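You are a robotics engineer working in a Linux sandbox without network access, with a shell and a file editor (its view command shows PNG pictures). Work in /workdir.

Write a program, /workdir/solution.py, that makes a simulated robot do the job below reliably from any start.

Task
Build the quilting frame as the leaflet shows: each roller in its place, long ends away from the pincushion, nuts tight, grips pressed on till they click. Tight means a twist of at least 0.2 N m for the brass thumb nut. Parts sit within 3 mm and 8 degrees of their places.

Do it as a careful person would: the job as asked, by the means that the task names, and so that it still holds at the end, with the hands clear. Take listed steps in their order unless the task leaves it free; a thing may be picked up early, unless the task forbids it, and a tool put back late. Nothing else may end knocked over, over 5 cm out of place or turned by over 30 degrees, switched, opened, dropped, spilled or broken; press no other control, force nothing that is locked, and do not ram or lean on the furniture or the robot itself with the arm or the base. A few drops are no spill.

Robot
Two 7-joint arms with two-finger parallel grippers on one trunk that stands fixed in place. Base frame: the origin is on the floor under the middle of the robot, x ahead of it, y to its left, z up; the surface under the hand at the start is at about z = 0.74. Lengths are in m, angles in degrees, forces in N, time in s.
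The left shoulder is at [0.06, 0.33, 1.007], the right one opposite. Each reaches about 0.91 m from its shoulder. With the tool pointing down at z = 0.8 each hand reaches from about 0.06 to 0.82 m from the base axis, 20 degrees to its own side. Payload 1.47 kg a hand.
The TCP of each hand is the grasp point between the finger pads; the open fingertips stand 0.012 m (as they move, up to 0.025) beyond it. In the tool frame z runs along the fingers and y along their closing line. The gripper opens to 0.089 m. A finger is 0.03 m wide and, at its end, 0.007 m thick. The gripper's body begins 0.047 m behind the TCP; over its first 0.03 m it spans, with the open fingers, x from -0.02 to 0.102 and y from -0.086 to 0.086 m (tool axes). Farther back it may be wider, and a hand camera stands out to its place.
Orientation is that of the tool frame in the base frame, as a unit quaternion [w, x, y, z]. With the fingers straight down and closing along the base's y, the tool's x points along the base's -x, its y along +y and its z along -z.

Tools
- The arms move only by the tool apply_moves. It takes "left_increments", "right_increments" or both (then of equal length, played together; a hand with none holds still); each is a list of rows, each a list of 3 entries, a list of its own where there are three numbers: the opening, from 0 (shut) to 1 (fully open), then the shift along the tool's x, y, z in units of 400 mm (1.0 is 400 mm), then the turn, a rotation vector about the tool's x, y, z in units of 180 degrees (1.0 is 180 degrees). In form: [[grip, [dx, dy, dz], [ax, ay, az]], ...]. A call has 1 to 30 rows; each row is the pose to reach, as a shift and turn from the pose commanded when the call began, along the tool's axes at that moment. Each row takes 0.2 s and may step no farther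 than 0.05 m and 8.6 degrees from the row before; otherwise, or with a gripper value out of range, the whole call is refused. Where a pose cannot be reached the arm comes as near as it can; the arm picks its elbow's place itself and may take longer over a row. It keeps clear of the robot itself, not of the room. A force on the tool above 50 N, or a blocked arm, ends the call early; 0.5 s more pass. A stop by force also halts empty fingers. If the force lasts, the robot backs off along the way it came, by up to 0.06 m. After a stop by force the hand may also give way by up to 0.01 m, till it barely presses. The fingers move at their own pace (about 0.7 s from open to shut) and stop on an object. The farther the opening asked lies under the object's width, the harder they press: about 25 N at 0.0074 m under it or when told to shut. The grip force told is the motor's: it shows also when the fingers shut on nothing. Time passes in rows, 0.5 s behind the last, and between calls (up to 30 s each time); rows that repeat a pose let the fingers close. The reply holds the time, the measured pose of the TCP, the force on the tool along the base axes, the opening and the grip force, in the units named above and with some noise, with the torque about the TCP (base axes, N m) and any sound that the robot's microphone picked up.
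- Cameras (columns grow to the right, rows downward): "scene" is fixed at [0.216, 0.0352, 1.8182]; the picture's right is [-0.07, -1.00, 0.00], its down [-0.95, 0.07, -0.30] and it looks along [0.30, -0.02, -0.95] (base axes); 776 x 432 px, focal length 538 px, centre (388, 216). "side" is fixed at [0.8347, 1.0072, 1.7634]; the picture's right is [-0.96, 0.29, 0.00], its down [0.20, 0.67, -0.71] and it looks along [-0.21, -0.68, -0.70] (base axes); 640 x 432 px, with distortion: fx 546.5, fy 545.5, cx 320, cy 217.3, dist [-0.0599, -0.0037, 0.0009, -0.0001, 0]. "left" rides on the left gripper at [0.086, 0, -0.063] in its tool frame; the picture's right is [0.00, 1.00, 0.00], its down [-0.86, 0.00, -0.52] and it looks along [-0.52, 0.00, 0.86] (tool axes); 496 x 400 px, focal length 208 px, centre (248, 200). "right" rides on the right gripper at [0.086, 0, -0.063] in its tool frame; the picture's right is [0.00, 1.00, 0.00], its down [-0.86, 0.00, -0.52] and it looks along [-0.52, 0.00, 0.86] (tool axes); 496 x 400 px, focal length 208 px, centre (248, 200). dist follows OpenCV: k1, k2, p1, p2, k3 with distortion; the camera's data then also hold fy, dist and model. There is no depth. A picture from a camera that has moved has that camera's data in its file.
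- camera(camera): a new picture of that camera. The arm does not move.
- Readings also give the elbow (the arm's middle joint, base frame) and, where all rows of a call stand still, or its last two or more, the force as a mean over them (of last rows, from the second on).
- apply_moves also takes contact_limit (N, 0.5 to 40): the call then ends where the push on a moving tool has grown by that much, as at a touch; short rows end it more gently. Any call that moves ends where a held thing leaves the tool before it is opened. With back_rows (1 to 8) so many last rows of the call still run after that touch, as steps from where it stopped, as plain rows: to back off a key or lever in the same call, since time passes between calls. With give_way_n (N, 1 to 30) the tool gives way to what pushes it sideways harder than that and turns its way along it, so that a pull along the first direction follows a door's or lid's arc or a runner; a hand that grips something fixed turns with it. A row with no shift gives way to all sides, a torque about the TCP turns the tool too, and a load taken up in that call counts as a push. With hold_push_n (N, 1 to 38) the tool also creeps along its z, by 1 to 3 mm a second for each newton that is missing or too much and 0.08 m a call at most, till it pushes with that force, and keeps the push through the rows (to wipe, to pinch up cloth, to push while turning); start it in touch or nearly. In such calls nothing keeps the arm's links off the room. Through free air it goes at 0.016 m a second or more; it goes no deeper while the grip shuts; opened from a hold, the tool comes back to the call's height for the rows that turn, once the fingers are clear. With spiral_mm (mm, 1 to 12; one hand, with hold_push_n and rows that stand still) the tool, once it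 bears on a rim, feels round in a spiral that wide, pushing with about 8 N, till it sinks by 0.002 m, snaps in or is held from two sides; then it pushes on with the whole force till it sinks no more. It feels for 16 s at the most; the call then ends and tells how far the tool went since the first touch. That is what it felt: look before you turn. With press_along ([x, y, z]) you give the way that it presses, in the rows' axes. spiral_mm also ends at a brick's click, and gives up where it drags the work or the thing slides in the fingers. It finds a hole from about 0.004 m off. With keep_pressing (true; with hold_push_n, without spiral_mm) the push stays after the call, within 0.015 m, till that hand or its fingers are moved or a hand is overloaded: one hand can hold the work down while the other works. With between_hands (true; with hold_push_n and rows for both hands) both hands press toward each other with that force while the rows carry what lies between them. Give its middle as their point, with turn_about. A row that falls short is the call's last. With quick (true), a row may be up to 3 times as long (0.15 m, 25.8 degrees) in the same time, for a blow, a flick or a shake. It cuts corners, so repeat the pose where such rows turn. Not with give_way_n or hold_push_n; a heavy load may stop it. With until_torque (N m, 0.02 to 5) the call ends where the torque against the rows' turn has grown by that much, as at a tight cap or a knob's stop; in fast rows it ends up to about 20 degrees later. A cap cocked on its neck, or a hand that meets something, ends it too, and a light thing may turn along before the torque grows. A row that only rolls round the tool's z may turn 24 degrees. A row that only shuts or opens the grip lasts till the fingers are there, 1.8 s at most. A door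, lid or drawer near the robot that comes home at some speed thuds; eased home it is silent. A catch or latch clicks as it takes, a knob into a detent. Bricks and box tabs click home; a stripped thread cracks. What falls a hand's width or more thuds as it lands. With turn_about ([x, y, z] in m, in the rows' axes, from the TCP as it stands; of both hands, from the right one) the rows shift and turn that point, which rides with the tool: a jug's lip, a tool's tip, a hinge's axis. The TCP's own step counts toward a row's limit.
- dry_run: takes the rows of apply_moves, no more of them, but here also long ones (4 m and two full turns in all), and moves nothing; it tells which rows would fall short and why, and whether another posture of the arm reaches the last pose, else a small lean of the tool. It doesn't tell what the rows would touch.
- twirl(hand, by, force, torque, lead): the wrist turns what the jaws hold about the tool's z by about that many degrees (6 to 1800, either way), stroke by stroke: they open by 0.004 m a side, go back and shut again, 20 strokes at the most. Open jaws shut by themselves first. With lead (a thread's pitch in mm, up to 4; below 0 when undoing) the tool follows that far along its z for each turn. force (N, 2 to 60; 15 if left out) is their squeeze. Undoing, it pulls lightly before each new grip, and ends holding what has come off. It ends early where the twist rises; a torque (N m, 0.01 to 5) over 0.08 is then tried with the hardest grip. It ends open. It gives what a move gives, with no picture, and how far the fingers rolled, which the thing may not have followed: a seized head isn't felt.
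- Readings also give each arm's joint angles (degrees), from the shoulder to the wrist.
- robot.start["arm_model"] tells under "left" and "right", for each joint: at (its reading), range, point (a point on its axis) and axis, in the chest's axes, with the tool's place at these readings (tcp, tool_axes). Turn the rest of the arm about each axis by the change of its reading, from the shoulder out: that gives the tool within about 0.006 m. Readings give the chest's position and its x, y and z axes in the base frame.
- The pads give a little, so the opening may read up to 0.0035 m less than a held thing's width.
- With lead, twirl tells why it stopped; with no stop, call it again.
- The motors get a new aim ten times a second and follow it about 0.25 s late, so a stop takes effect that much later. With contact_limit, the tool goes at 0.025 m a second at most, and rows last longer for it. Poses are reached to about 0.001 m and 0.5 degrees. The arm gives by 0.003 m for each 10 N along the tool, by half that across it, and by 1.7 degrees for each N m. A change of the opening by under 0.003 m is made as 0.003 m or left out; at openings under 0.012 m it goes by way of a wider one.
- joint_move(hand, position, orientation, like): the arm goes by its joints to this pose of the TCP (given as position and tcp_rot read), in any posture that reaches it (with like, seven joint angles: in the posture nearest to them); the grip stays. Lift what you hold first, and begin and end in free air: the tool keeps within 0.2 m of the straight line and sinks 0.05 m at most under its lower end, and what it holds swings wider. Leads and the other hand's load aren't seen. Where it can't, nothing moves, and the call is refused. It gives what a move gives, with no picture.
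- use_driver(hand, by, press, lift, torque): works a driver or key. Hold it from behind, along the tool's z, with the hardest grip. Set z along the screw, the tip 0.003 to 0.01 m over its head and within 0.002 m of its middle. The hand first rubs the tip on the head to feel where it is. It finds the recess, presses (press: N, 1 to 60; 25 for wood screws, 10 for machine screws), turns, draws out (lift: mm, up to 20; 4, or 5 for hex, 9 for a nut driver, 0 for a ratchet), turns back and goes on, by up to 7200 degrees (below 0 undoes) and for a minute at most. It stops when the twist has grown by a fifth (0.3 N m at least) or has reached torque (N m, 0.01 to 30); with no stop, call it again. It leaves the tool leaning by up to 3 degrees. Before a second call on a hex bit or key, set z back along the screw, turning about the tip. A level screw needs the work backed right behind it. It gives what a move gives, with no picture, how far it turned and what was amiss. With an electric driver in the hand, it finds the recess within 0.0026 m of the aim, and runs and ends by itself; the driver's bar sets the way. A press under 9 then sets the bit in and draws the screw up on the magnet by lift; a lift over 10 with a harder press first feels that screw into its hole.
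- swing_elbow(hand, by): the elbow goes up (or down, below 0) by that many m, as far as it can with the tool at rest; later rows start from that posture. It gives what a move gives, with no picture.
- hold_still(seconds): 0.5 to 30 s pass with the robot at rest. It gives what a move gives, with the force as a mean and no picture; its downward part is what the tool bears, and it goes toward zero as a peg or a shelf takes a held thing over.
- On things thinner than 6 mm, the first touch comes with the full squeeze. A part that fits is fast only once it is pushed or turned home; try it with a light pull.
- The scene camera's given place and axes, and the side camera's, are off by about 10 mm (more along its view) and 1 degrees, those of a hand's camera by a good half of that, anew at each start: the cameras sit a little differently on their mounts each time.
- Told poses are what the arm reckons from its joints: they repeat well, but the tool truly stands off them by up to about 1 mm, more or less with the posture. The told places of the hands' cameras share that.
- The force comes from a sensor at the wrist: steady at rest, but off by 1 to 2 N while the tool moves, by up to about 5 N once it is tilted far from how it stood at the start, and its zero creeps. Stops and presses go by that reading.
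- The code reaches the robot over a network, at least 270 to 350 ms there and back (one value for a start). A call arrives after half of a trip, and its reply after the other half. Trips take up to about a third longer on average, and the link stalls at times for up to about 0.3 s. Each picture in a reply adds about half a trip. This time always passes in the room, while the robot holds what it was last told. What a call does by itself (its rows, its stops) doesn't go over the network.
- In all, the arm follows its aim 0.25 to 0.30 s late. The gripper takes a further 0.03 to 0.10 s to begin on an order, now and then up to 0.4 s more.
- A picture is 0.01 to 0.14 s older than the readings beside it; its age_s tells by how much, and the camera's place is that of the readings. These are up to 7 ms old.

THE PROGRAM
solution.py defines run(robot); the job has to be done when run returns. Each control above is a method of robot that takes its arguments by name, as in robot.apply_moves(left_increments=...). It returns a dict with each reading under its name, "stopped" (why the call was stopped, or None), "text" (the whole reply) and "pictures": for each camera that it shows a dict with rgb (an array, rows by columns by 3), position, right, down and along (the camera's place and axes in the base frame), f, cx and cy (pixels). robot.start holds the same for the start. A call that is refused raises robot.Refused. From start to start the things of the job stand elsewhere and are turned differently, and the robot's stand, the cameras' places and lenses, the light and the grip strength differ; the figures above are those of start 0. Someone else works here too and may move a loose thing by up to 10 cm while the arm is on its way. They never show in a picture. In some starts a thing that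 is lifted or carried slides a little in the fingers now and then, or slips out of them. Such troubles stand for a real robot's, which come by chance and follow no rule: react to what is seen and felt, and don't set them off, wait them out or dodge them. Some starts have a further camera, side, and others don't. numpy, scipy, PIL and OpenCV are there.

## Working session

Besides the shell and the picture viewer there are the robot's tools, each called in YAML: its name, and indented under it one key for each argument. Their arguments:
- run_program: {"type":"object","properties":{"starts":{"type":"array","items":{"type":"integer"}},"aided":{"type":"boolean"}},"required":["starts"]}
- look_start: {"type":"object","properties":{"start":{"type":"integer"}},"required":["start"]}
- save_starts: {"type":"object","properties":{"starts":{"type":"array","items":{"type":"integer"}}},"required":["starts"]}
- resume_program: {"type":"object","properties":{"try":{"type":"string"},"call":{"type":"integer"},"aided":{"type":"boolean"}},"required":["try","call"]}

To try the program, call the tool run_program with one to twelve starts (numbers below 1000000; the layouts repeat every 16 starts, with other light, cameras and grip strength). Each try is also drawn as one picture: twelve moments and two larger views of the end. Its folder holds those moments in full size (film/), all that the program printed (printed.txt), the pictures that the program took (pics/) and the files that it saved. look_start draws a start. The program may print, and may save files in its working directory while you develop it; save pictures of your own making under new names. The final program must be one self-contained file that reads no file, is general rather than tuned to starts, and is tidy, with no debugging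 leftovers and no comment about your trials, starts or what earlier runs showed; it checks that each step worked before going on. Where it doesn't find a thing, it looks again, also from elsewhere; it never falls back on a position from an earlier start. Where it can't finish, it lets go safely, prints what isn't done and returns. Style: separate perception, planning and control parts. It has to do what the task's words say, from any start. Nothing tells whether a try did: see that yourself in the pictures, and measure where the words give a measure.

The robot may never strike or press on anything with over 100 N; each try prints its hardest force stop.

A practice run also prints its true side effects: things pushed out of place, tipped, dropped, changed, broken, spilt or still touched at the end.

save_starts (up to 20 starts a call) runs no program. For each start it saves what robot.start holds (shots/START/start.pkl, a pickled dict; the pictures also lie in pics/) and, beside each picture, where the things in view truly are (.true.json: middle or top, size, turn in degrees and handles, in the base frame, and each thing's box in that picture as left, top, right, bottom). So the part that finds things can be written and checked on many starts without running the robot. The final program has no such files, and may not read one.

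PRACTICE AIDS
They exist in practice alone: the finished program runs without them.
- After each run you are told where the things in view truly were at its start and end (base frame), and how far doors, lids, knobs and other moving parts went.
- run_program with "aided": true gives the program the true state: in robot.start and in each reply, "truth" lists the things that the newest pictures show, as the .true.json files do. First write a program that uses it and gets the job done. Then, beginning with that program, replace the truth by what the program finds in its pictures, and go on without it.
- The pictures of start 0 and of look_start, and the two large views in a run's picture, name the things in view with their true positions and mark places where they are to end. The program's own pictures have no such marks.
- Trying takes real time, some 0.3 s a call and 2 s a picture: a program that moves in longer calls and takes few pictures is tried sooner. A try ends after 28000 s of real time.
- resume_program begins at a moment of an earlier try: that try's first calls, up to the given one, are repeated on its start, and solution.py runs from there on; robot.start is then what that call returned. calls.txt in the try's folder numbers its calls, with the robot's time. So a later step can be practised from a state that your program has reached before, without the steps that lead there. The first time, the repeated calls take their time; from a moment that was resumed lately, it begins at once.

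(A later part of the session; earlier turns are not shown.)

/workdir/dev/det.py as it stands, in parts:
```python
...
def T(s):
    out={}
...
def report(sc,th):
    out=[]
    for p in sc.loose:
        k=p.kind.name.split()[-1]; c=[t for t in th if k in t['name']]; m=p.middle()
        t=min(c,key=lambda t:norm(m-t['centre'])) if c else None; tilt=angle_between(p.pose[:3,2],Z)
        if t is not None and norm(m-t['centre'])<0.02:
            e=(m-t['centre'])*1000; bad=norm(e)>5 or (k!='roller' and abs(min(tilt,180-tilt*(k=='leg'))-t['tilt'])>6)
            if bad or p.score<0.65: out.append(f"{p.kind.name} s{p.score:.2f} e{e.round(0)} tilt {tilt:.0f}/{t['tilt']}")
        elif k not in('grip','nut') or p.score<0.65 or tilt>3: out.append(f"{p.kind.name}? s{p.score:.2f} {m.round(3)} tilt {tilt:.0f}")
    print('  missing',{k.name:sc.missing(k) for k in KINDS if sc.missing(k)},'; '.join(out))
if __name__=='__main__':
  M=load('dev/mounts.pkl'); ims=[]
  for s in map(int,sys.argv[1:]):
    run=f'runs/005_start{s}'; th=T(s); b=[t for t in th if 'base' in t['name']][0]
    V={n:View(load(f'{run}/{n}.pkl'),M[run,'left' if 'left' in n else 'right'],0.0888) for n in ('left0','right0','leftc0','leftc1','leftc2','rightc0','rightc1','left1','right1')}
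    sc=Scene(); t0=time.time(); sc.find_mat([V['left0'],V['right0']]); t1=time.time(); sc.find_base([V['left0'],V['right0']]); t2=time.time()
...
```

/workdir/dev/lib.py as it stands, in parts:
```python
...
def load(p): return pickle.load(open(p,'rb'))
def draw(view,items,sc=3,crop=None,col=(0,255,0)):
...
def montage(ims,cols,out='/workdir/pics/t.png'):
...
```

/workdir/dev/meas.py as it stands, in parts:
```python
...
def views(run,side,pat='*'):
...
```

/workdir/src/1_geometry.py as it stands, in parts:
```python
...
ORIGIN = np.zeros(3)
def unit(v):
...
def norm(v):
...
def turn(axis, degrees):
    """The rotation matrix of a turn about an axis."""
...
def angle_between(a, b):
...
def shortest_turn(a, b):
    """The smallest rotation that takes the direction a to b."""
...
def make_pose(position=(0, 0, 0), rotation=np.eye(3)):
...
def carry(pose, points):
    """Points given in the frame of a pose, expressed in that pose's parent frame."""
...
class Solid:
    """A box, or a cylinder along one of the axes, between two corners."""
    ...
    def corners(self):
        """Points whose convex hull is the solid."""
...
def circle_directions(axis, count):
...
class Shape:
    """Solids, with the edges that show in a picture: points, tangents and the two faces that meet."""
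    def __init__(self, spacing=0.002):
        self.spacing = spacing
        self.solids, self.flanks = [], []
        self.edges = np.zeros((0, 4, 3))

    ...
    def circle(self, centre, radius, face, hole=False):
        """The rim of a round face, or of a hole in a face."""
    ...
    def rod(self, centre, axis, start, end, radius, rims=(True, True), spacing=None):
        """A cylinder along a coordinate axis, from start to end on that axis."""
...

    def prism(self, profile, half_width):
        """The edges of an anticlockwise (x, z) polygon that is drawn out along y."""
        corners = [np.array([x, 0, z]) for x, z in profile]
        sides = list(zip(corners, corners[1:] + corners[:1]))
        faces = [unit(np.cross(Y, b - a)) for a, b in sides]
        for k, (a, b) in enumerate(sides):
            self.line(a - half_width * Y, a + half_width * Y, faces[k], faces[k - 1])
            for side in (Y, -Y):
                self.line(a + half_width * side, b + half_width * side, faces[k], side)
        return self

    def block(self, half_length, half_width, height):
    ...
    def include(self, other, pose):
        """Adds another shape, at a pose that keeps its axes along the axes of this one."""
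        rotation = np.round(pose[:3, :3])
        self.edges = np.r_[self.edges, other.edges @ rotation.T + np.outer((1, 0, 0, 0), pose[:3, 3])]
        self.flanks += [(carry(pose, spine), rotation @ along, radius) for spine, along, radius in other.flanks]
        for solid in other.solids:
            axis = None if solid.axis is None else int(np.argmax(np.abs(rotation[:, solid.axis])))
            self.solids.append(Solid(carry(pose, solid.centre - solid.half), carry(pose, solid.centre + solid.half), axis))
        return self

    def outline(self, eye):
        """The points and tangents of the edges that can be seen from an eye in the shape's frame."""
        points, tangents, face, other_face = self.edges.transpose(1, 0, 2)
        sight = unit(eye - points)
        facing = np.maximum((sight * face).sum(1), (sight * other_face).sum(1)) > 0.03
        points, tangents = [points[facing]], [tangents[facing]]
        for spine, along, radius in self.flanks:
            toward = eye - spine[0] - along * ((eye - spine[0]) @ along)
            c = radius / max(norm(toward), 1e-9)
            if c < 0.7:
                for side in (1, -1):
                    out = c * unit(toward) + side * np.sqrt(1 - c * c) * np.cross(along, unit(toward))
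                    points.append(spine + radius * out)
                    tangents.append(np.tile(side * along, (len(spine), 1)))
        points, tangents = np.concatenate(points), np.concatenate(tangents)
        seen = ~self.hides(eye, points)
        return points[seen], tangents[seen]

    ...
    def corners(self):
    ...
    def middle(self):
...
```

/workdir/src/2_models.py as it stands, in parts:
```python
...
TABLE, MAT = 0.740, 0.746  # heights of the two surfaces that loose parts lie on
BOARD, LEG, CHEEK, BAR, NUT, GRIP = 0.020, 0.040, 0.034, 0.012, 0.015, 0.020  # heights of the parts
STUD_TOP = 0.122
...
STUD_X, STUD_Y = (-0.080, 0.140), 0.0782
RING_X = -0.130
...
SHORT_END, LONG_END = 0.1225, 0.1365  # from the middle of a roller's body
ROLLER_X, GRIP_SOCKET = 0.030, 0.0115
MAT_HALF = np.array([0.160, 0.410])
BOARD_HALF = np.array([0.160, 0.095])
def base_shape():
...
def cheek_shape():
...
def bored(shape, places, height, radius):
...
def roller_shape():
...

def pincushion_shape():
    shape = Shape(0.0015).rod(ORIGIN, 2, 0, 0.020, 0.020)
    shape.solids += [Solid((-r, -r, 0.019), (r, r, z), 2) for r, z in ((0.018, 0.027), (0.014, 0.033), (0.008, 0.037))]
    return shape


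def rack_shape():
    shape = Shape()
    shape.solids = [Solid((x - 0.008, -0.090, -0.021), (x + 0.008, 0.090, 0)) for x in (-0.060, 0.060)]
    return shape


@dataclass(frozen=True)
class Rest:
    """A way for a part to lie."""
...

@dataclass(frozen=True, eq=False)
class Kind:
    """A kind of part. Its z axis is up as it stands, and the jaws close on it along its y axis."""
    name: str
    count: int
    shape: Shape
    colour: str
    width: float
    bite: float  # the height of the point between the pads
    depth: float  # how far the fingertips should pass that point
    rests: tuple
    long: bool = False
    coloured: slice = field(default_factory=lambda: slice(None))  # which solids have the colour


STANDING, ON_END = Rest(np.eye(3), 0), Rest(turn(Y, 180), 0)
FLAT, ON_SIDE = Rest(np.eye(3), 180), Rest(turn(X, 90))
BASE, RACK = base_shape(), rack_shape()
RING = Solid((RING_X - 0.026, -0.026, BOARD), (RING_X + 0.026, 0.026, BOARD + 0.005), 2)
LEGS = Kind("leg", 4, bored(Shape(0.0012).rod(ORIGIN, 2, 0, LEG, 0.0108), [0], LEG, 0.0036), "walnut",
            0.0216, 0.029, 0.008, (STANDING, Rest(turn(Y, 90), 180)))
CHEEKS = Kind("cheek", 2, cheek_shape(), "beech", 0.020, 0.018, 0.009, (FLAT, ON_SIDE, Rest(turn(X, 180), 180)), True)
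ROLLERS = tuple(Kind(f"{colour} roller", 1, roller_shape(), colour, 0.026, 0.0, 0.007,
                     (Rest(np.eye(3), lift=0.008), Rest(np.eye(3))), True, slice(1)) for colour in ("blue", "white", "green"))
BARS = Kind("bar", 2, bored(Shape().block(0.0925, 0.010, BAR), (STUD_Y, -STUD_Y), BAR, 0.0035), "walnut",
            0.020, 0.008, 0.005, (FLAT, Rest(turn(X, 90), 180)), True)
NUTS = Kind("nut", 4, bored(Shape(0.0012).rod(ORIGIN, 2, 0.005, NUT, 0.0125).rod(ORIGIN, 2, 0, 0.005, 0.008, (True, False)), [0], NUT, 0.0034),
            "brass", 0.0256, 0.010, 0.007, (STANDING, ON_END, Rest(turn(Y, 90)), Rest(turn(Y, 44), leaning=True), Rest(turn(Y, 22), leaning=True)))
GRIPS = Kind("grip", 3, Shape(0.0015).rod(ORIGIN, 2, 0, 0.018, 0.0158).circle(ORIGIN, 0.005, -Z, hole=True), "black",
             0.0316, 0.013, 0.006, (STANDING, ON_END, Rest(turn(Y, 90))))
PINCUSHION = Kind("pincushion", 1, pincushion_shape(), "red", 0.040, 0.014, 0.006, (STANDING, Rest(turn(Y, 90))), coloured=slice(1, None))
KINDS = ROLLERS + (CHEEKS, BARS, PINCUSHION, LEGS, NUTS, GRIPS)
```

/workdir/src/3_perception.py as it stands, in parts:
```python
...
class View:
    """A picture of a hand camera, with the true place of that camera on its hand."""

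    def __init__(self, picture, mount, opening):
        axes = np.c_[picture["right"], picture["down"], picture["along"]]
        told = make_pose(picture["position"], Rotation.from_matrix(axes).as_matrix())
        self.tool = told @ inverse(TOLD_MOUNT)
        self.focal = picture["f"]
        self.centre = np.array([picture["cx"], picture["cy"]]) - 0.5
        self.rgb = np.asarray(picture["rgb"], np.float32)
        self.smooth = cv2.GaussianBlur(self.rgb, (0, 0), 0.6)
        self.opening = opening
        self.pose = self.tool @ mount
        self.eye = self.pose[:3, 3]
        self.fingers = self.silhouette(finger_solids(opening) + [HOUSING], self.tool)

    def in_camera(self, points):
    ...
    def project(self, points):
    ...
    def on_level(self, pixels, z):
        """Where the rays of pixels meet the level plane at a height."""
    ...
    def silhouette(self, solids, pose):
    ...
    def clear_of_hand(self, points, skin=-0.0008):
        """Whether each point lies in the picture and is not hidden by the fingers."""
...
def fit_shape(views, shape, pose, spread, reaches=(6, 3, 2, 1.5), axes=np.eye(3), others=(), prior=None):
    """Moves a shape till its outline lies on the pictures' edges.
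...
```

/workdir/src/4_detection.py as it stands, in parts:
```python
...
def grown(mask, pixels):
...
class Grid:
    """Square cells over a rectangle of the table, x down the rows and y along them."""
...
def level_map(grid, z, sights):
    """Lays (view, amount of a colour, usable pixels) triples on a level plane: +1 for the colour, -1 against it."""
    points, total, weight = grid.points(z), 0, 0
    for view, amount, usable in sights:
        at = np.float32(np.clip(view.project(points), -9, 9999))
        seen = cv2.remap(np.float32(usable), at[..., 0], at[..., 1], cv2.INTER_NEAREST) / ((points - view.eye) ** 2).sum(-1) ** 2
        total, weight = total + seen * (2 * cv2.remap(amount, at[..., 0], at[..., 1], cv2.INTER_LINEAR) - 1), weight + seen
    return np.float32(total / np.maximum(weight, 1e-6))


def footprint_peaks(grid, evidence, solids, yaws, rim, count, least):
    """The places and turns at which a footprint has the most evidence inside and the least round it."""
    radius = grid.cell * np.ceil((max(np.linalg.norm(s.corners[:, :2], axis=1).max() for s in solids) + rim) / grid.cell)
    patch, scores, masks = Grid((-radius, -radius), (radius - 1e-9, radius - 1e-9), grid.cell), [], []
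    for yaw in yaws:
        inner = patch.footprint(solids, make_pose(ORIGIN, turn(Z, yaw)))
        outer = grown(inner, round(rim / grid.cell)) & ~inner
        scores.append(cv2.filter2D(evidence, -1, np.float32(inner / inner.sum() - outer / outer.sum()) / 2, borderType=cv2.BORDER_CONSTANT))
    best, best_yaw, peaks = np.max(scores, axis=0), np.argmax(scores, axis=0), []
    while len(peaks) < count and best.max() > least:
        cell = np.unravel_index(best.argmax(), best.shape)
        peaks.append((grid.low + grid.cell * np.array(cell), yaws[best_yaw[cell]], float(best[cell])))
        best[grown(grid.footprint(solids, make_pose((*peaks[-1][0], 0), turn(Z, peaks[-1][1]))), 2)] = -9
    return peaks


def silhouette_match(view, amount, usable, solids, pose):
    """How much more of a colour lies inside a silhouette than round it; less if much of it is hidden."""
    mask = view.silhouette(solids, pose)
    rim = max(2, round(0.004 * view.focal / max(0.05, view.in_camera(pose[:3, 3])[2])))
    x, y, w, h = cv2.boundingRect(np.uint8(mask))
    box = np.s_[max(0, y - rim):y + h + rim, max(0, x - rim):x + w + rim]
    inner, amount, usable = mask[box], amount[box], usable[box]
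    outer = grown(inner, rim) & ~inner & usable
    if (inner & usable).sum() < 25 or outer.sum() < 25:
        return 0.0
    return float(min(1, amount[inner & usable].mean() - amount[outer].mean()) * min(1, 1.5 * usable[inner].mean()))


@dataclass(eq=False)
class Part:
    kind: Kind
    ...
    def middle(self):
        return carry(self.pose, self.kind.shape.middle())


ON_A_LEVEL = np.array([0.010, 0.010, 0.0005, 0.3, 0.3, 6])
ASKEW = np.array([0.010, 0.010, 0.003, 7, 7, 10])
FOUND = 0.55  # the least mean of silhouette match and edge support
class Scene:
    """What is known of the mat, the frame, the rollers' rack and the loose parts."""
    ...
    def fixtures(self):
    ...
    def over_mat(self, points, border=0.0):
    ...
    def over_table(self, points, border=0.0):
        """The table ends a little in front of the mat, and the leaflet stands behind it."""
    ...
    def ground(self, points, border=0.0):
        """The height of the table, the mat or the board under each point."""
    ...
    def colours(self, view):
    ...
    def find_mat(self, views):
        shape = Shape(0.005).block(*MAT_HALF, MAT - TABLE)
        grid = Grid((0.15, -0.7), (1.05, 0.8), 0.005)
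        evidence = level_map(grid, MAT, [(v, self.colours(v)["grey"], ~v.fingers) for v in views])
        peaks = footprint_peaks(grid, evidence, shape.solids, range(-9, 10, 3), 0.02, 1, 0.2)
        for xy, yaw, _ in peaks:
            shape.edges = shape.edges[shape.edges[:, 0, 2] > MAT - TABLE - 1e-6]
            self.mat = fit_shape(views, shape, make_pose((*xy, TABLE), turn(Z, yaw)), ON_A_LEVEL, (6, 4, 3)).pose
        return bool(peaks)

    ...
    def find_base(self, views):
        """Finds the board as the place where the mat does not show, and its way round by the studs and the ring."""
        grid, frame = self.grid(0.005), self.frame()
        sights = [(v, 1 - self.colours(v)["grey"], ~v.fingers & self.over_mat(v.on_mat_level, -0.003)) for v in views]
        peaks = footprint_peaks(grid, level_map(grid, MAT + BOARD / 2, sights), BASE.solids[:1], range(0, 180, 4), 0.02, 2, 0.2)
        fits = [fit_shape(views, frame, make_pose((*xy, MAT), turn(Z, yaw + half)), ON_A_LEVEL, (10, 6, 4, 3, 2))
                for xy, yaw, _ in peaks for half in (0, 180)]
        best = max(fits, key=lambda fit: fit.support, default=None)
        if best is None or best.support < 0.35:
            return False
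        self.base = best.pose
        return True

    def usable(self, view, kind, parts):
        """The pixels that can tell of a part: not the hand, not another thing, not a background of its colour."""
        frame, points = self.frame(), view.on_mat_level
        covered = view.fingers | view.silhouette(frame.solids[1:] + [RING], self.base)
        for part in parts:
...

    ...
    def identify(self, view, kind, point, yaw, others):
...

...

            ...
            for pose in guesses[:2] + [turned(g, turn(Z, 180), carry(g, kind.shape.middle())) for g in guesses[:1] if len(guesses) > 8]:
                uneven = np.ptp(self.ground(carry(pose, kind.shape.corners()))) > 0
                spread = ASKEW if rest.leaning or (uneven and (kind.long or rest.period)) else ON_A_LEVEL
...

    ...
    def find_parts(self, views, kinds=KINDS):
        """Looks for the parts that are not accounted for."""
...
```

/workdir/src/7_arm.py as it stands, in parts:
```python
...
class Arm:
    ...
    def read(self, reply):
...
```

View /workdir/pics/t.png

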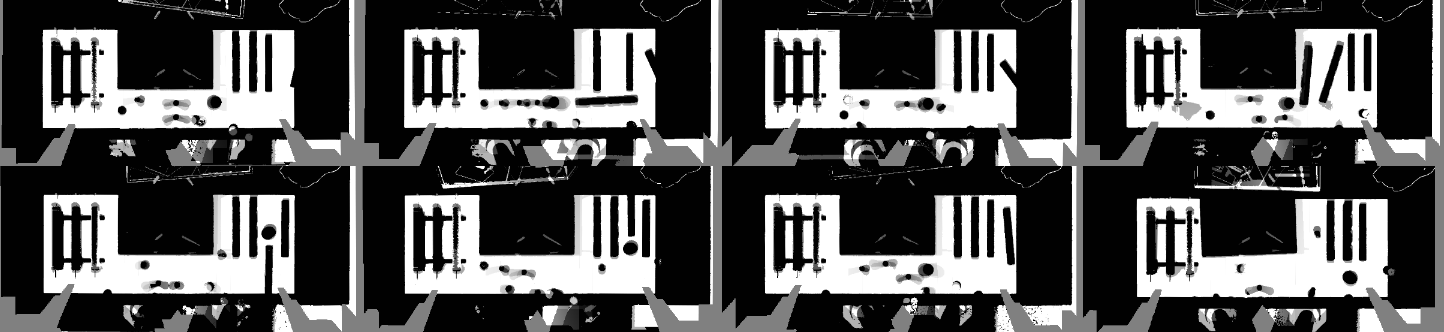

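```bash
cd /workdir; python - <<'E'
s=open('src/2_models.py').read()
s=s.replace("MAT_HALF = np.array([0.160, 0.410])","MAT_HALF = np.array([0.163, 0.418])")
open('src/2_models.py','w').write(s)
s=open('src/4_detection.py').read()
s=s.replace("""        peaks = footprint_peaks(grid, evidence, shape.solids, range(-9, 10, 3), 0.02, 1, 0.2)""","""        evidence = cv2.morphologyEx(evidence, cv2.MORPH_CLOSE, np.ones((3, 11)))
        peaks = footprint_peaks(grid, evidence, shape.solids, range(-9, 10, 3), 0.025, 1, 0.2)""")
s=s.replace("uneven = np.ptp(self.ground(carry(pose, kind.shape.corners()))) > 0","uneven = not rest.lift and np.ptp(self.ground(carry(pose, kind.shape.solids[0].corners))) > 0")
open('src/4_detection.py','w').write(s)
E
python dev/det.py 1 3 4 5 7 8 10 13
```

```text
1 mat [-0.061 -0.009] -0.1 base [-0.001 -0.   ] -0.1 [0.1 0.3 3.1]
  missing {} blue roller s0.74 e[ 5.  6. -8.] tilt 0/90; white roller s0.84 e[ 7.  3. -8.] tilt 0/90; leg s0.58 e[2. 6. 0.] tilt 0/0; nut s0.84 e[-5.  2. -3.] tilt 18/4
3 mat [-0.059 -0.011] 0.2 base [ 0.    -0.001] -0.0 [0.1 0.2 3. ]
  missing {} nut s0.75 e[-1. -2. -4.] tilt 14/0; grip? s0.64 [0.451 0.069 0.755] tilt 0
4 mat [-0.061 -0.01 ] 0.1 base [-0. -0.] 0.0 [0.1 0.2 3. ]
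  missing {} cheek s0.83 e[-0.  1. -0.] tilt 179/0; cheek s0.70 e[-0.  0. -0.] tilt 180/0; bar s0.86 e[ 2. -2. -6.] tilt 1/5; nut? s0.85 [0.463 0.116 0.742] tilt 25; nut s0.77 e[-1.  3. -4.] tilt 15/0
5 mat [-0.059 -0.009] -0.0 base [0.002 0.   ] -0.0 [0.1 0.2 4. ]
  missing {'leg': 1, 'nut': 1} blue roller s0.72 e[ 7.  5. -8.] tilt 0/90
7 mat [-0.058 -0.011] -0.1 base [ 0.002 -0.002] -0.1 [0.1 0.2 3.3]
  missing {'leg': 1} leg s0.64 e[-1.  5.  0.] tilt 0/0; leg s0.65 e[ 6. -1.  2.] tilt 94/90; nut s0.74 e[-0. -3.  0.] tilt 45/3; nut s0.84 e[-1. -2. -4.] tilt 15/0; nut? s0.70 [0.414 0.104 0.751] tilt 18
8 mat [-0.059 -0.012] -0.0 base [ 0.001 -0.003] -0.0 [0.1 0.2 3.1]
  missing {} leg s0.58 e[-0. -6. -9.] tilt 90/0; nut? s0.86 [0.334 0.003 0.749] tilt 21; nut s0.77 e[ 0. -1.  1.] tilt 45/0
10 mat [-0.059 -0.01 ] -0.1 base [ 0.001 -0.   ] -0.2 [0.1 0.2 3. ]
  missing {} white roller s0.86 e[ 8.  2. -8.] tilt 0/90; pincushion s0.56 e[-2. -2. -1.] tilt 0/0; nut s0.86 e[-1. -2. -4.] tilt 17/0; nut? s0.77 [0.395 0.014 0.747] tilt 28
13 mat [-0.07  -0.046] -0.1 base [ 0.    -0.001] 0.2 [0.1 0.2 3.3]
  missing {'leg': 1} cheek s0.78 e[-0.  1. -0.] tilt 180/0; bar s0.75 e[-0.  1. -1.] tilt 0/180; nut s0.81 e[-2. -2. -2.] tilt 23/4; nut s0.81 e[-2.  2. -3.] tilt 19/3; nut s0.68 e[-2.  0. -2.] tilt 28/45
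```

```bash
cd /workdir; cat > /tmp/a.py <<'E'
exec(open('dev/det.py').read().split("if __name__")[0])
M=load('dev/mounts.pkl'); ims=[]
for s,kinds in ((3,(NUTS,LEGS,GRIPS,PINCUSHION)),(5,(NUTS,LEGS,PINCUSHION)),(7,(NUTS,LEGS,GRIPS))):
    run=f'runs/005_start{s}'; th=T(s)
    V={n:View(load(f'{run}/{n}.pkl'),M[run,'left' if 'left' in n else 'right'],0.0888) for n in ('left0','right0','leftc0','leftc1','leftc2','rightc0','rightc1','left1','right1')}
    sc=Scene(); sc.find_mat([V['left0'],V['right0']]); sc.find_base([V['left0'],V['right0']]); sc.find_parts(list(V.values()))
    for p in sc.loose:
        if p.kind in kinds:
            v=min(V.values(),key=lambda v:norm(v.eye-p.middle())/(v.clear_of_hand(p.middle()[None])[0]+1e-3))
            im=draw(v,[(p.kind.shape,p.pose)],4,95); cv2.putText(im,'%.2f %d'%(p.score,angle_between(p.pose[:3,2],Z)),(2,14),0,0.5,(255,255,255),1); ims.append(im)
montage(ims,8)
E
python /tmp/a.py
```

```text
(no output)
```

View /workdir/pics/t.png

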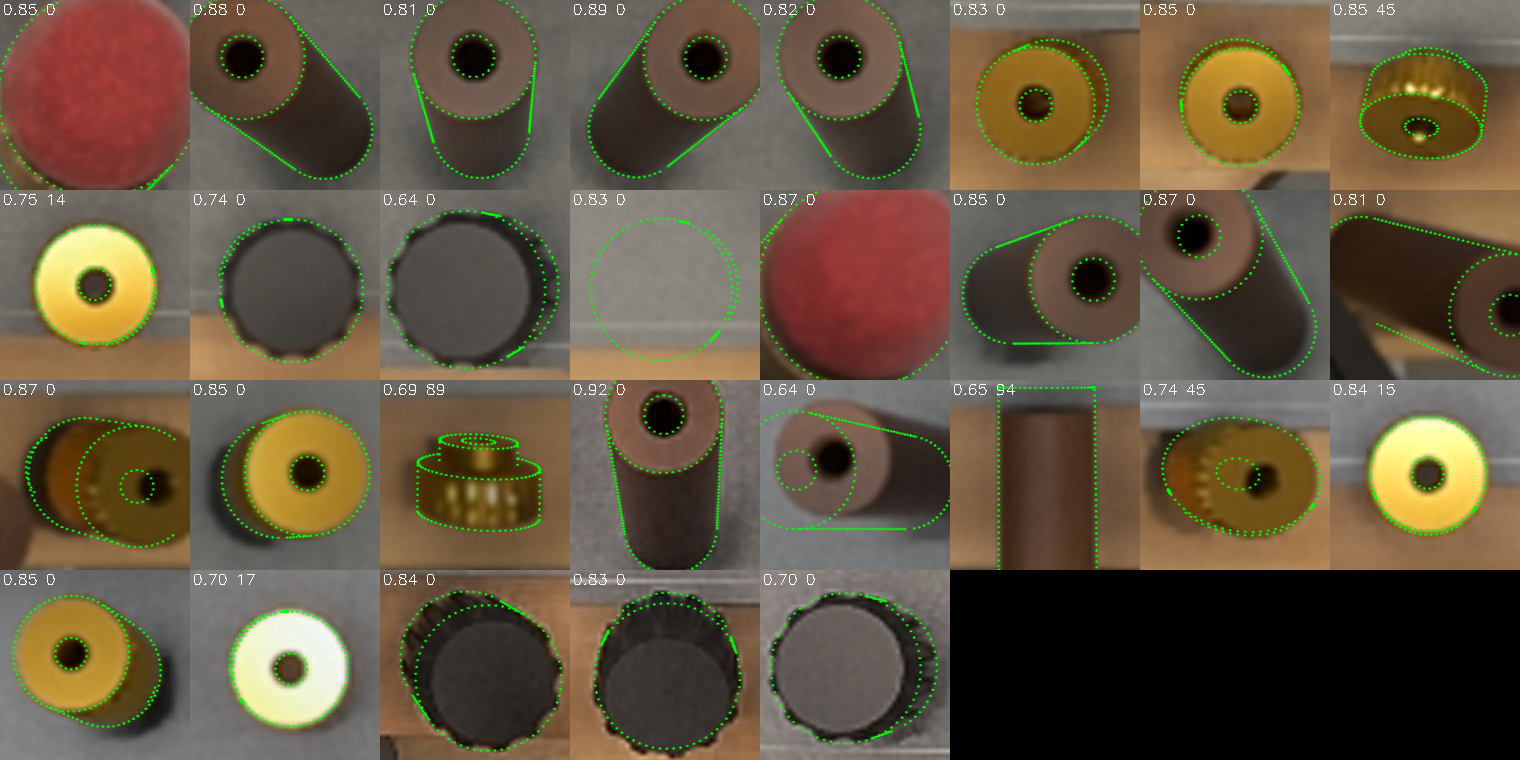

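```bash
cd /workdir; cat > /tmp/a.py <<'E'
exec(open('dev/det.py').read().split("if __name__")[0])
M=load('dev/mounts.pkl'); ims=[]; c=[]
for s in (1,3,4,5,7,8,10,13):
    run=f'runs/005_start{s}'; t=[t for t in T(s) if 'pinc' in t['name']][0]; pose=make_pose((*t['centre'][:2],t['foot_top_z'][0]))
    for f in glob.glob(run+'/*.pkl'):
        v=View(load(f),M[run,'left' if 'left' in f else 'right'],0.0888); m=carry(pose,(0,0,0.02))
        if v.clear_of_hand(carry(pose,PINCUSHION.shape.corners())).all(): c.append((angle_between(v.eye-m,Z),norm(v.eye-m),v,pose))
c.sort(key=lambda x:-x[0]/x[1]**0.5)
for a,d,v,pose in c[:5]:
    f=fit_shape([v],PINCUSHION.shape,pose,ON_A_LEVEL); ims.append(draw(v,[(PINCUSHION.shape,f.pose)],4,130)); print(round(a),d,f.support)
st=load('runs/006_start2/state.pkl')
montage(ims,5)
E
python /tmp/a.py; ls runs/01[3-6]*/*.pkl | head -40
```

```text
61 0.44751517496363014 0.9915966386554622
63 0.47376593027851444 1.0
61 0.4442730244466162 0.925
59 0.41670003003025 0.95
57 0.4082675893175557 0.725
runs/013_start2/p0007_left.pkl
runs/013_start2/p0009_left.pkl
runs/013_start2/p0011_left.pkl
runs/013_start2/p0013_left.pkl
runs/013_start2/p0015_left.pkl
runs/013_start2/p0017_left.pkl
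runs/013_start2/p0019_left.pkl
runs/013_start2/p0021_left.pkl
runs/013_start2/p0023_left.pkl
runs/013_start2/p0031_left.pkl
runs/013_start2/p0035_left.pkl
runs/013_start2/p0039_left.pkl
runs/013_start2/p0043_left.pkl
runs/013_start2/p0047_left.pkl
runs/013_start2/p0051_left.pkl
runs/013_start2/p0055_left.pkl
runs/013_start2/p0059_left.pkl
runs/014_start2/p0004_right.pkl
runs/015_start2/p0004_right.pkl
runs/015_start2/p0007_right.pkl
runs/015_start2/p0016_right.pkl
runs/015_start2/p0021_left.pkl
runs/015_start2/p0023_right.pkl
runs/015_start2/p0026_right.pkl
runs/015_start2/p0029_right.pkl
runs/015_start2/p0032_right.pkl
runs/015_start2/p0035_right.pkl
runs/015_start2/p0038_right.pkl
runs/015_start2/p0041_right.pkl
runs/015_start2/p0044_right.pkl
runs/016_start2/p0003_right.pkl
runs/016_start2/p0005_right.pkl
runs/016_start2/p0007_right.pkl
runs/016_start2/p0009_right.pkl
runs/016_start2/p0011_right.pkl
runs/016_start2/p0013_right.pkl
runs/016_start2/p0015_right.pkl
runs/016_start2/p0017_right.pkl
runs/016_start2/p0019_right.pkl
```

View /workdir/pics/t.png

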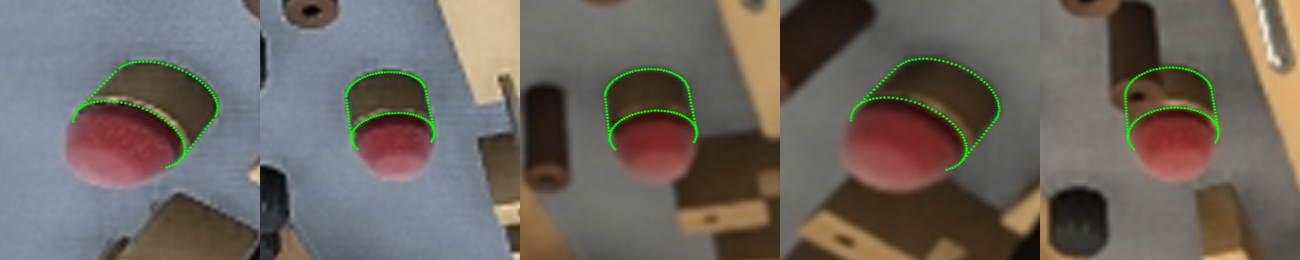

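```bash
cd /workdir; python - <<'E'
s=open('src/1_geometry.py').read()
s=s.replace("self.solids, self.flanks = [], []","self.solids, self.flanks, self.balls = [], [], []")
s=s.replace('''    def prism(self, profile, half_width):''','''    def ball(self, centre, radius, half_height):
        """A ball that is flattened along z; a stack of discs within it stands for its bulk."""
        self.balls.append((centre, np.array([radius, radius, half_height])))
        for angle in np.radians([15, 35, 55, 75]):
            half = 0.98 * self.balls[-1][1] * (np.cos(angle), np.cos(angle), np.sin(angle))
            self.solids.append(Solid(centre - half, centre + half, 2))
        return self

    def prism(self, profile, half_width):''')
s=s.replace('''        points, tangents = np.concatenate(points), np.concatenate(tangents)
        seen = ~self''','''        for centre, radii in self.balls:
            toward = (eye - centre) / radii
            out, c = circle_directions(2, 64) @ shortest_turn(Z, toward).T, 1 / max(norm(toward), 1)
            points.append(centre + radii * (c * unit(toward) + np.sqrt(1 - c * c) * out))
            tangents.append(unit(radii * np.cross(toward, out)))
        points, tangents = np.concatenate(points), np.concatenate(tangents)
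        seen = ~self''')
s=s.replace('''        for solid in other.solids:
            axis''','''        self.balls += [(carry(pose, centre), np.abs(rotation @ radii)) for centre, radii in other.balls]
        for solid in other.solids:
            axis''')
open('src/1_geometry.py','w').write(s)
E
cat > /tmp/a.py <<'E'
exec(open('dev/det.py').read().split("if __name__")[0])
M=load('dev/mounts.pkl'); data={'pincushion':[],'grip':[]}
for s in (1,3,5,7,8,13):
    run=f'runs/005_start{s}'
    V={f.split('/')[-1][:-4]:View(load(f),M[run,'left' if 'left' in f else 'right'],0.0888) for f in glob.glob(run+'/*.pkl')}
    sc=Scene(); sc.find_mat([V['left0'],V['right0']]); sc.find_base([V['left0'],V['right0']]); sc.find_parts([V[n] for n in ('leftc0','leftc1','leftc2','rightc0','rightc1','left1','right1')],(PINCUSHION,GRIPS))
    for p in sc.loose:
        for v in V.values():
            if norm(v.eye-p.middle())<0.29 and v.clear_of_hand(carry(p.pose,p.kind.shape.corners())).all(): data[p.kind.name].append((v,p.pose))
def pin(d): r,h,rb,zc,c=d*1e-3; return Shape(0.0015).rod(ORIGIN,2,0,h,r).ball(zc*Z,rb,c)
def grip(d): rr,hr,r,h=d*1e-3; return Shape(0.0015).rod(ORIGIN,2,0,hr,rr,(True,False)).rod(ORIGIN,2,hr,h,r,(False,True))
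def grip2(d): rr,hr,r,h=d*1e-3; return Shape(0.0015).rod(ORIGIN,2,0,hr,rr).rod(ORIGIN,2,hr,h,r,(False,True))
for name,make,d in (('pincushion',pin,[20,18,19,24,14]),('grip',grip2,[15.6,17,13.4,20])):
    d=np.array(d,float); D=data[name][::max(1,len(data[name])//14)]
    def sco(d): sh=make(d); return np.mean([fit_shape([v],sh,p,ON_A_LEVEL,(3,2,1.5)).support for v,p in D])
    best=sco(d)
    for st in (1.5,0.7,0.35):
        for i in range(len(d)):
            for sg in (1,-1):
                while True:
                    e=d.copy(); e[i]+=sg*st; x=sco(e)
                    if x>best+0.001: d,best=e,x
                    else: break
    print(name,len(D),d,best)
E
time python /tmp/a.py
```

```text
pincushion 17 [20.  18.7 19.  24.  14. ] 0.8088468000243774
grip 15 [15.6  17.35 13.4  20.7 ] 0.7313073279607798
real	0m11.351s
user	0m10.969s
sys	0m0.547s
```

```bash
cd /workdir; python - <<'E'
s=open('src/2_models.py').read()
a=s.index('def pincushion_shape'); b=s.index('def rack_shape')
s=s[:a]+'''def nut_shape():
    shape = Shape(0.0012).rod(ORIGIN, 2, 0.005, NUT, 0.0125).rod(ORIGIN, 2, 0, 0.005, 0.008, (True, False))
    return bored(shape, [0], NUT, 0.0034)


def grip_shape():
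    shape = Shape(0.0015).rod(ORIGIN, 2, 0, 0.0172, 0.0156).rod(ORIGIN, 2, 0.0172, GRIP, 0.0134, (False, True))
    return shape.circle(ORIGIN, 0.005, -Z, hole=True)


'''+s[b:]
s=s[:s.index('@dataclass(frozen=True)\nclass Rest')]+'''@dataclass(frozen=True, eq=False)
class Rest:
    """A way for a part to lie."""
    rotation: np.ndarray
    period: float = 360  # the turn about the vertical after which it looks the same; 0 for any turn
    handicap: float = 0.0  # by how much it has to fit a picture better than the usual way
    on_rack: bool = False
    at_step: bool = False  # only where the ground has a step


@dataclass(frozen=True, eq=False)
class Kind:
    """A kind of part. Its z axis is up as it stands, and the jaws close on it along its y axis."""
    name: str
    count: int
    shape: Shape
    colour: str
    width: float
    bite: float  # the height of the point between the pads
    depth: float  # how far the fingertips should pass that point
    rests: tuple
    long: bool = False  # long along x; the others are round about z
    coloured: slice = field(default_factory=lambda: slice(None))  # which solids have the colour


STANDING, ON_END, LYING = Rest(np.eye(3), 0), Rest(turn(Y, 180), 0, 0.04), Rest(turn(Y, 90), 360, 0.04)
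FLAT = Rest(np.eye(3), 180)
BASE, RACK = base_shape(), rack_shape()
RING = Solid((RING_X - 0.026, -0.026, BOARD), (RING_X + 0.026, 0.026, BOARD + 0.005), 2)
LEGS = Kind("leg", 4, bored(Shape(0.0012).rod(ORIGIN, 2, 0, LEG, 0.0108), [0], LEG, 0.0036), "walnut",
            0.0216, 0.029, 0.008, (STANDING, Rest(turn(Y, 90), 180, 0.03)))
CHEEKS = Kind("cheek", 2, cheek_shape(), "beech", 0.020, 0.018, 0.009,
              (FLAT, Rest(turn(X, 90), 360, 0.04), Rest(turn(X, 180), 180, 0.10)), long=True)
ROLLERS = tuple(Kind(f"{colour} roller", 1, roller_shape(), colour, 0.026, 0.0, 0.007,
                     (Rest(np.eye(3), on_rack=True), Rest(np.eye(3), 360, 0.04)), long=True, coloured=slice(1))
                for colour in ("blue", "white", "green"))
BARS = Kind("bar", 2, bored(Shape().block(0.0925, 0.010, BAR), (STUD_Y, -STUD_Y), BAR, 0.0035), "walnut",
            0.020, 0.008, 0.005, (FLAT, Rest(turn(X, 90), 180, 0.05)), long=True)
NUTS = Kind("nut", 4, nut_shape(), "brass", 0.0256, 0.010, 0.007,
            (STANDING, ON_END, LYING, Rest(turn(Y, 44), 360, 0.04), Rest(turn(Y, 22), 360, 0.06, at_step=True)))
GRIPS = Kind("grip", 3, grip_shape(), "black", 0.0316, 0.013, 0.006, (STANDING, ON_END, Rest(turn(Y, 90), 360, 0.08)))
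PINCUSHION = Kind("pincushion", 1, Shape(0.0015).rod(ORIGIN, 2, 0, 0.0187, 0.020).ball(0.024 * Z, 0.019, 0.014), "red",
                  0.040, 0.014, 0.006, (STANDING, Rest(turn(Y, 90), 360, 0.08)), coloured=slice(1, None))
KINDS = ROLLERS + (CHEEKS, BARS, PINCUSHION, LEGS, NUTS, GRIPS)
'''
s=s.replace("0.015, 0.020  # heights","0.015, 0.0204  # heights").replace("ROLLER_X, GRIP_SOCKET = 0.030, 0.0115","ROLLER_X, GRIP_SOCKET, RACK_LIFT = 0.030, 0.0115, 0.008")
open('src/2_models.py','w').write(s)

s=open('src/4_detection.py').read()
a=s.index('def silhouette_match'); b=s.index('@dataclass(eq=False)\nclass Part')
s=s[:a]+'''class Sight:
    """How much of one colour each pixel of a view has, and which pixels can be trusted."""

    def __init__(self, view, amount, usable):
        self.view, self.amount, self.usable = view, amount, usable

    def match(self, solids, pose, search=0.0):
        """How much more of the colour lies inside a silhouette than round it, less if much of it is hidden.

        The silhouette is shifted by up to `search` metres; the best shift is told in pixels.
        """
        scale = self.view.focal / max(0.05, self.view.in_camera(pose[:3, 3])[2])
        rim, slack = max(2, round(0.004 * scale)), round(search * scale)
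        mask = self.view.silhouette(solids, pose)
        x, y, w, h = cv2.boundingRect(np.uint8(mask))
        if w * h < 25:
            return 0.0, np.zeros(2)
        inner = np.pad(mask[y:y + h, x:x + w], rim)
        outer = grown(inner, rim) & ~inner
        pad = rim + slack
        corner = np.float32([[1, 0, pad - x], [0, 1, pad - y]])
        usable, amount = (cv2.warpAffine(np.float32(image), corner, (w + 2 * pad, h + 2 * pad)) for image in (self.usable, self.amount))
        seen_in, seen_out, sum_in, sum_out = (cv2.matchTemplate(image, np.float32(region), cv2.TM_CCORR)
                                              for image in (usable, usable * amount) for region in (inner, outer))
        scores = np.minimum(1, sum_in / (seen_in + 5) - sum_out / (seen_out + 5)) * np.minimum(1, 1.5 * seen_in / inner.sum())
        scores -= 0.03 * (np.mgrid[-slack:slack + 1, -slack:slack + 1] ** 2).sum(0) / max(1, slack) ** 2
        return float(scores.max()), np.array(np.unravel_index(scores.argmax(), scores.shape))[::-1] - slack


'''+s[b:]
s=s.replace('''    """Lays (view, amount of a colour, usable pixels) triples on a level plane: +1 for the colour, -1 against it."""''','''    """Lays sights on a level plane: +1 speaks for their colour, -1 against it."""''')
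s=s.replace('''    for view, amount, usable in sights:
        at = np.float32(np.clip(view.project(points), -9, 9999))
        seen = cv2.remap(np.float32(usable), at[..., 0], at[..., 1], cv2.INTER_NEAREST) / ((points - view.eye) ** 2).sum(-1) ** 2
        total, weight = total + seen * (2 * cv2.remap(amount, at[..., 0], at[..., 1], cv2.INTER_LINEAR) - 1), weight + seen''','''    for sight in sights:
        at = np.float32(np.clip(sight.view.project(points), -9, 9999))
        seen = cv2.remap(np.float32(sight.usable), at, None, cv2.INTER_NEAREST) / ((points - sight.view.eye) ** 2).sum(-1) ** 2
        total, weight = total + seen * (2 * cv2.remap(sight.amount, at, None, cv2.INTER_LINEAR) - 1), weight + seen''')
s=s.replace("patch, scores, masks = Grid((-radius, -radius), (radius - 1e-9, radius - 1e-9), grid.cell), [], []","patch, scores = Grid((-radius, -radius), (radius - 1e-9, radius - 1e-9), grid.cell), []")
s=s.replace('[(v, self.colours(v)["grey"], ~v.fingers) for v in views]','[Sight(v, self.colours(v)["grey"], ~v.fingers) for v in views]')
s=s.replace('sights = [(v, 1 - self','sights = [Sight(v, 1 - self')
s=s.replace("ON_A_LEVEL = np.array([0.010, 0.010, 0.0005, 0.3, 0.3, 6])","ON_A_LEVEL = np.array([0.010, 0.010, 0.0005, 0.3, 0.3, 10])")
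s=s[:s.index('    def usable(self, view, kind, parts):')]+'''    def sight(self, view, kind, others):
        """A view's evidence for a kind of part, less the hand, the other things and backgrounds of its colour."""
        frame, points, amount = self.frame(), view.on_mat_level, self.colours(view)[kind.colour]
        covered = view.fingers | view.silhouette(frame.solids[1:] + [RING], self.base)
        for part in others:
            covered |= view.silhouette(part.kind.shape.solids, part.pose)
        alike = np.zeros_like(covered)
        if kind.colour in ("black", "white", "walnut"):
            alike = ~self.over_table(points, -0.003)
        if kind.colour == "beech":
            alike = ~self.over_mat(points, -0.003) | grown(view.silhouette(frame.solids[:1], self.base), 1)
            if self.rack is not None:
                alike |= view.silhouette(RACK.solids, self.rack)
        return Sight(view, amount, ~covered & ~(alike & (amount > 0.3)))

    def settled(self, eye, kind, rest, yaw, point):
        """The pose in which a part lies on the ground with its middle on the ray from an eye through a point."""
        rotation, middle = turn(Z, yaw) @ rest.rotation, kind.middle
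        offsets = (np.r_[kind.shape.corners(), kind.shape.edges[::3, 0]] - middle) @ rotation.T
        for _ in range(2):
            z = (self.ground(point + offsets, -0.004) - offsets[:, 2]).max() + RACK_LIFT * rest.on_rack
            point = eye + (point - eye) * (z - eye[2]) / (point[2] - eye[2])
        return make_pose(point - rotation @ middle, rotation)

    def guess(self, sights, kind, rest, yaw, point):
        """A pose near a point at which the part's silhouette covers its colour, and how well it does."""
        view, solids = sights[0].view, kind.shape.solids[kind.coloured]
        pose = self.settled(view.eye, kind, rest, yaw, point)
        score, shift = sights[0].match(solids, pose, 0.012)
        middle = carry(pose, kind.middle)
        pose = self.settled(view.eye, kind, rest, yaw, view.on_level(view.project(middle) + shift, middle[2]))
        return np.mean([score] + [sight.match(solids, pose, 0.002)[0] for sight in sights[1:]]), pose

    def identify(self, views, kind, point, yaw, others):
        """Tries each way that a part can lie near a point, and gives the one that fits the pictures best."""
        sights = [self.sight(view, kind, others) for view in views]
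        reach = 0.06 + 0.1 * kind.long
        hiding = self.fixtures() + [(p.kind.shape, p.pose) for p in others if norm(p.middle() - point) < reach + 0.1 * p.kind.long]
        found = []
        for rest in kind.rests:
            yaws = yaw + np.arange(0, max(1, rest.period), 180 if kind.long else 22.5)
            guesses = sorted((self.guess(sights, kind, rest, a, point) for a in yaws), key=lambda guess: -guess[0])
            for match, pose in guesses[:3]:
                uneven = not rest.on_rack and np.ptp(self.ground(carry(pose, kind.shape.solids[0].corners))) > 0
                if match < 0.25 or (rest.at_step and not uneven):
                    continue
                spread = ASKEW if uneven and (kind.long or rest.period) else ON_A_LEVEL
                fit = fit_shape(views, kind.shape, pose, spread, (4, 3, 2, 1.5, 1.5), others=hiding)
                if fit.count > 15 and not (rest.at_step and angle_between(fit.pose[:3, 2], Z) < 13):
                    match = np.mean([sight.match(kind.shape.solids[kind.coloured], fit.pose)[0] for sight in sights])
                    found.append(Part(kind, fit.pose, (fit.support + match) / 2 - rest.handicap))
        return max(found, key=lambda part: part.score, default=None)

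    def missing(self, kind):
        return kind.count - sum(part.kind is kind for part in self.seated + self.loose)

    def find_parts(self, views, kinds=KINDS):
        """Looks for the parts that are not accounted for."""
        grid = self.grid(0.003)
        for kind in kinds:
            if self.missing(kind) <= 0:
                continue
            solids = kind.shape.solids[kind.coloured]
            z = MAT + RACK_LIFT * kind.rests[0].on_rack + kind.middle[2] - kind.shape.corners()[:, 2].min()
            evidence = level_map(grid, z, [self.sight(view, kind, self.loose) for view in views])
            yaws = range(0, 180, 4) if kind.long else [0]
            for xy, yaw, _ in footprint_peaks(grid, evidence, solids, yaws, 0.008, self.missing(kind) + 3, 0.2):
                point = np.array([*xy, z])
                for chosen in best_views(views, carry(make_pose(point - kind.middle, turn(Z, yaw)), solids[0].corners)):
                    part = self.identify(chosen, kind, point, yaw, self.loose) if self.missing(kind) > 0 else None
                    if part and part.score > FOUND and all(norm(part.middle() - p.middle()) > 0.015 for p in self.loose):
                        self.loose.append(part)
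                        break
            rollers = [part for part in self.loose if part.kind in ROLLERS]
            if self.rack is None and len(rollers) == 3:
                self.rack = make_pose(np.mean([part.middle() for part in rollers], axis=0), rollers[0].pose[:3, :3])


def best_views(views, points):
    """For each camera its one or two nearest views that show some points, the camera with the nearest first."""
    shown = sorted(((norm(v.eye - points.mean(0)) / share ** 2, k) for k, v in enumerate(views)
                    if (share := v.clear_of_hand(points).mean()) > 0.5))
    by_camera = {}
    for _, k in shown:
        by_camera.setdefault(views[k].side, []).append(views[k])
    return [chosen[:2] for chosen in by_camera.values()]
'''
s=s.replace("        return carry(self.pose, self.kind.shape.middle())","        return carry(self.pose, self.kind.middle)")
open('src/4_detection.py','w').write(s)
s=open('src/2_models.py').read()
s=s.replace('''  # which solids have the colour
''','''  # which solids have the colour

    @functools.cached_property
    def middle(self):
        corners = np.concatenate([solid.corners for solid in self.shape.solids[self.coloured]])
        return (corners.min(0) + corners.max(0)) / 2
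''')
open('src/2_models.py','w').write(s)
s=open('src/3_perception.py').read()
s=s.replace("def __init__(self, picture, mount, opening):","def __init__(self, picture, mount, opening, side=None):").replace("        self.opening = opening\n","        self.opening, self.side = opening, side\n")
open('src/3_perception.py','w').write(s)
s=open('dev/det.py').read()
s=s.replace("else 'right'],0.0888)","else 'right'],0.0888,n[:4])").replace("m=p.middle()","m=carry(p.pose,p.kind.shape.middle())")
open('dev/det.py','w').write(s)
E
python dev/det.py 1 3 4 5 7 8 10 13
```

```text
1 mat [-0.061 -0.009] -0.1 base [-0.001 -0.   ] -0.1 [0.1 0.3 5.3]
  missing {} 
3 mat [-0.059 -0.011] 0.2 base [ 0.    -0.001] -0.0 [0.1 0.3 5.7]
  missing {} 
4 mat [-0.061 -0.01 ] 0.1 base [-0. -0.] 0.0 [0.1 0.3 5.4]
  missing {} 
5 mat [-0.059 -0.009] -0.0 base [0.002 0.   ] -0.0 [0.1 0.2 5.9]
  missing {'nut': 1} 
7 mat [-0.058 -0.011] -0.1 base [ 0.002 -0.002] -0.1 [0.1 0.3 5.1]
  missing {} leg s0.70 e[ 2. -1.  2.] tilt 83/90; grip? s0.74 [ 0.37 -0.06  0.75] tilt 180
8 mat [-0.059 -0.012] -0.0 base [ 0.001 -0.003] -0.0 [0.1 0.3 5.2]
  missing {} grip? s0.69 [ 0.319 -0.124  0.751] tilt 180
10 mat [-0.059 -0.01 ] -0.1 base [ 0.001 -0.   ] -0.2 [0.1 0.3 5.4]
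  missing {} 
13 mat [-0.07  -0.046] -0.1 base [ 0.    -0.001] 0.2 [0.1 0.3 5.3]
  missing {} bar s0.75 e[-0.  1. -1.] tilt 0/180
```

```bash
cd /workdir; cat > /tmp/a.py <<'E'
exec(open('dev/det.py').read().split("if __name__")[0])
M=load('dev/mounts.pkl'); ims=[]
def crop(s,pt,n=2,sc=4,half=95):
    run=f'runs/005_start{s}'
    V=[View(load(f),M[run,'left' if 'left' in f else 'right'],0.0888) for f in glob.glob(run+'/*.pkl')]; pt=np.array(pt)
    for v in sorted(V,key=lambda v:norm(v.eye-pt)/(v.clear_of_hand(pt[None])[0]+1e-3))[:n]:
        c=v.project(pt); im=cv2.warpAffine(v.rgb,np.float32([[sc,0,half-sc*c[0]],[0,sc,half-sc*c[1]]]),(2*half,2*half),flags=cv2.INTER_CUBIC); ims.append(np.uint8(255*(np.clip(im,0,255)/255)**0.7))
crop(7,(0.37,-0.06,0.75),3); crop(8,(0.319,-0.124,0.751),3)
for t in T(13):
    if 'bar' in t['name']: print(t); crop(13,t['centre'],1,1.0)
print([ (t['centre'],t['tilt']) for t in T(5) if 'nut' in t['name']])
montage(ims,8)
E
python /tmp/a.py
```

```text
{'name': 'top bar', 'centre': [0.647, -0.303, 0.752], 'size': [0.02, 0.185, 0.012], 'yaw': -90.0, 'tilt': 0, 'foot_top_z': [0.746, 0.758], 'box': [0, 209, 53, 283]}
{'name': 'top bar', 'centre': [0.673, -0.44, 0.746], 'size': [0.02, 0.185, 0.012], 'yaw': -107.0, 'tilt': 180, 'foot_top_z': [0.74, 0.752]}
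[([0.316, 0.276, 0.753], 90), ([0.377, 0.218, 0.753], 0), ([0.314, 0.115, 0.747], 0)]
```

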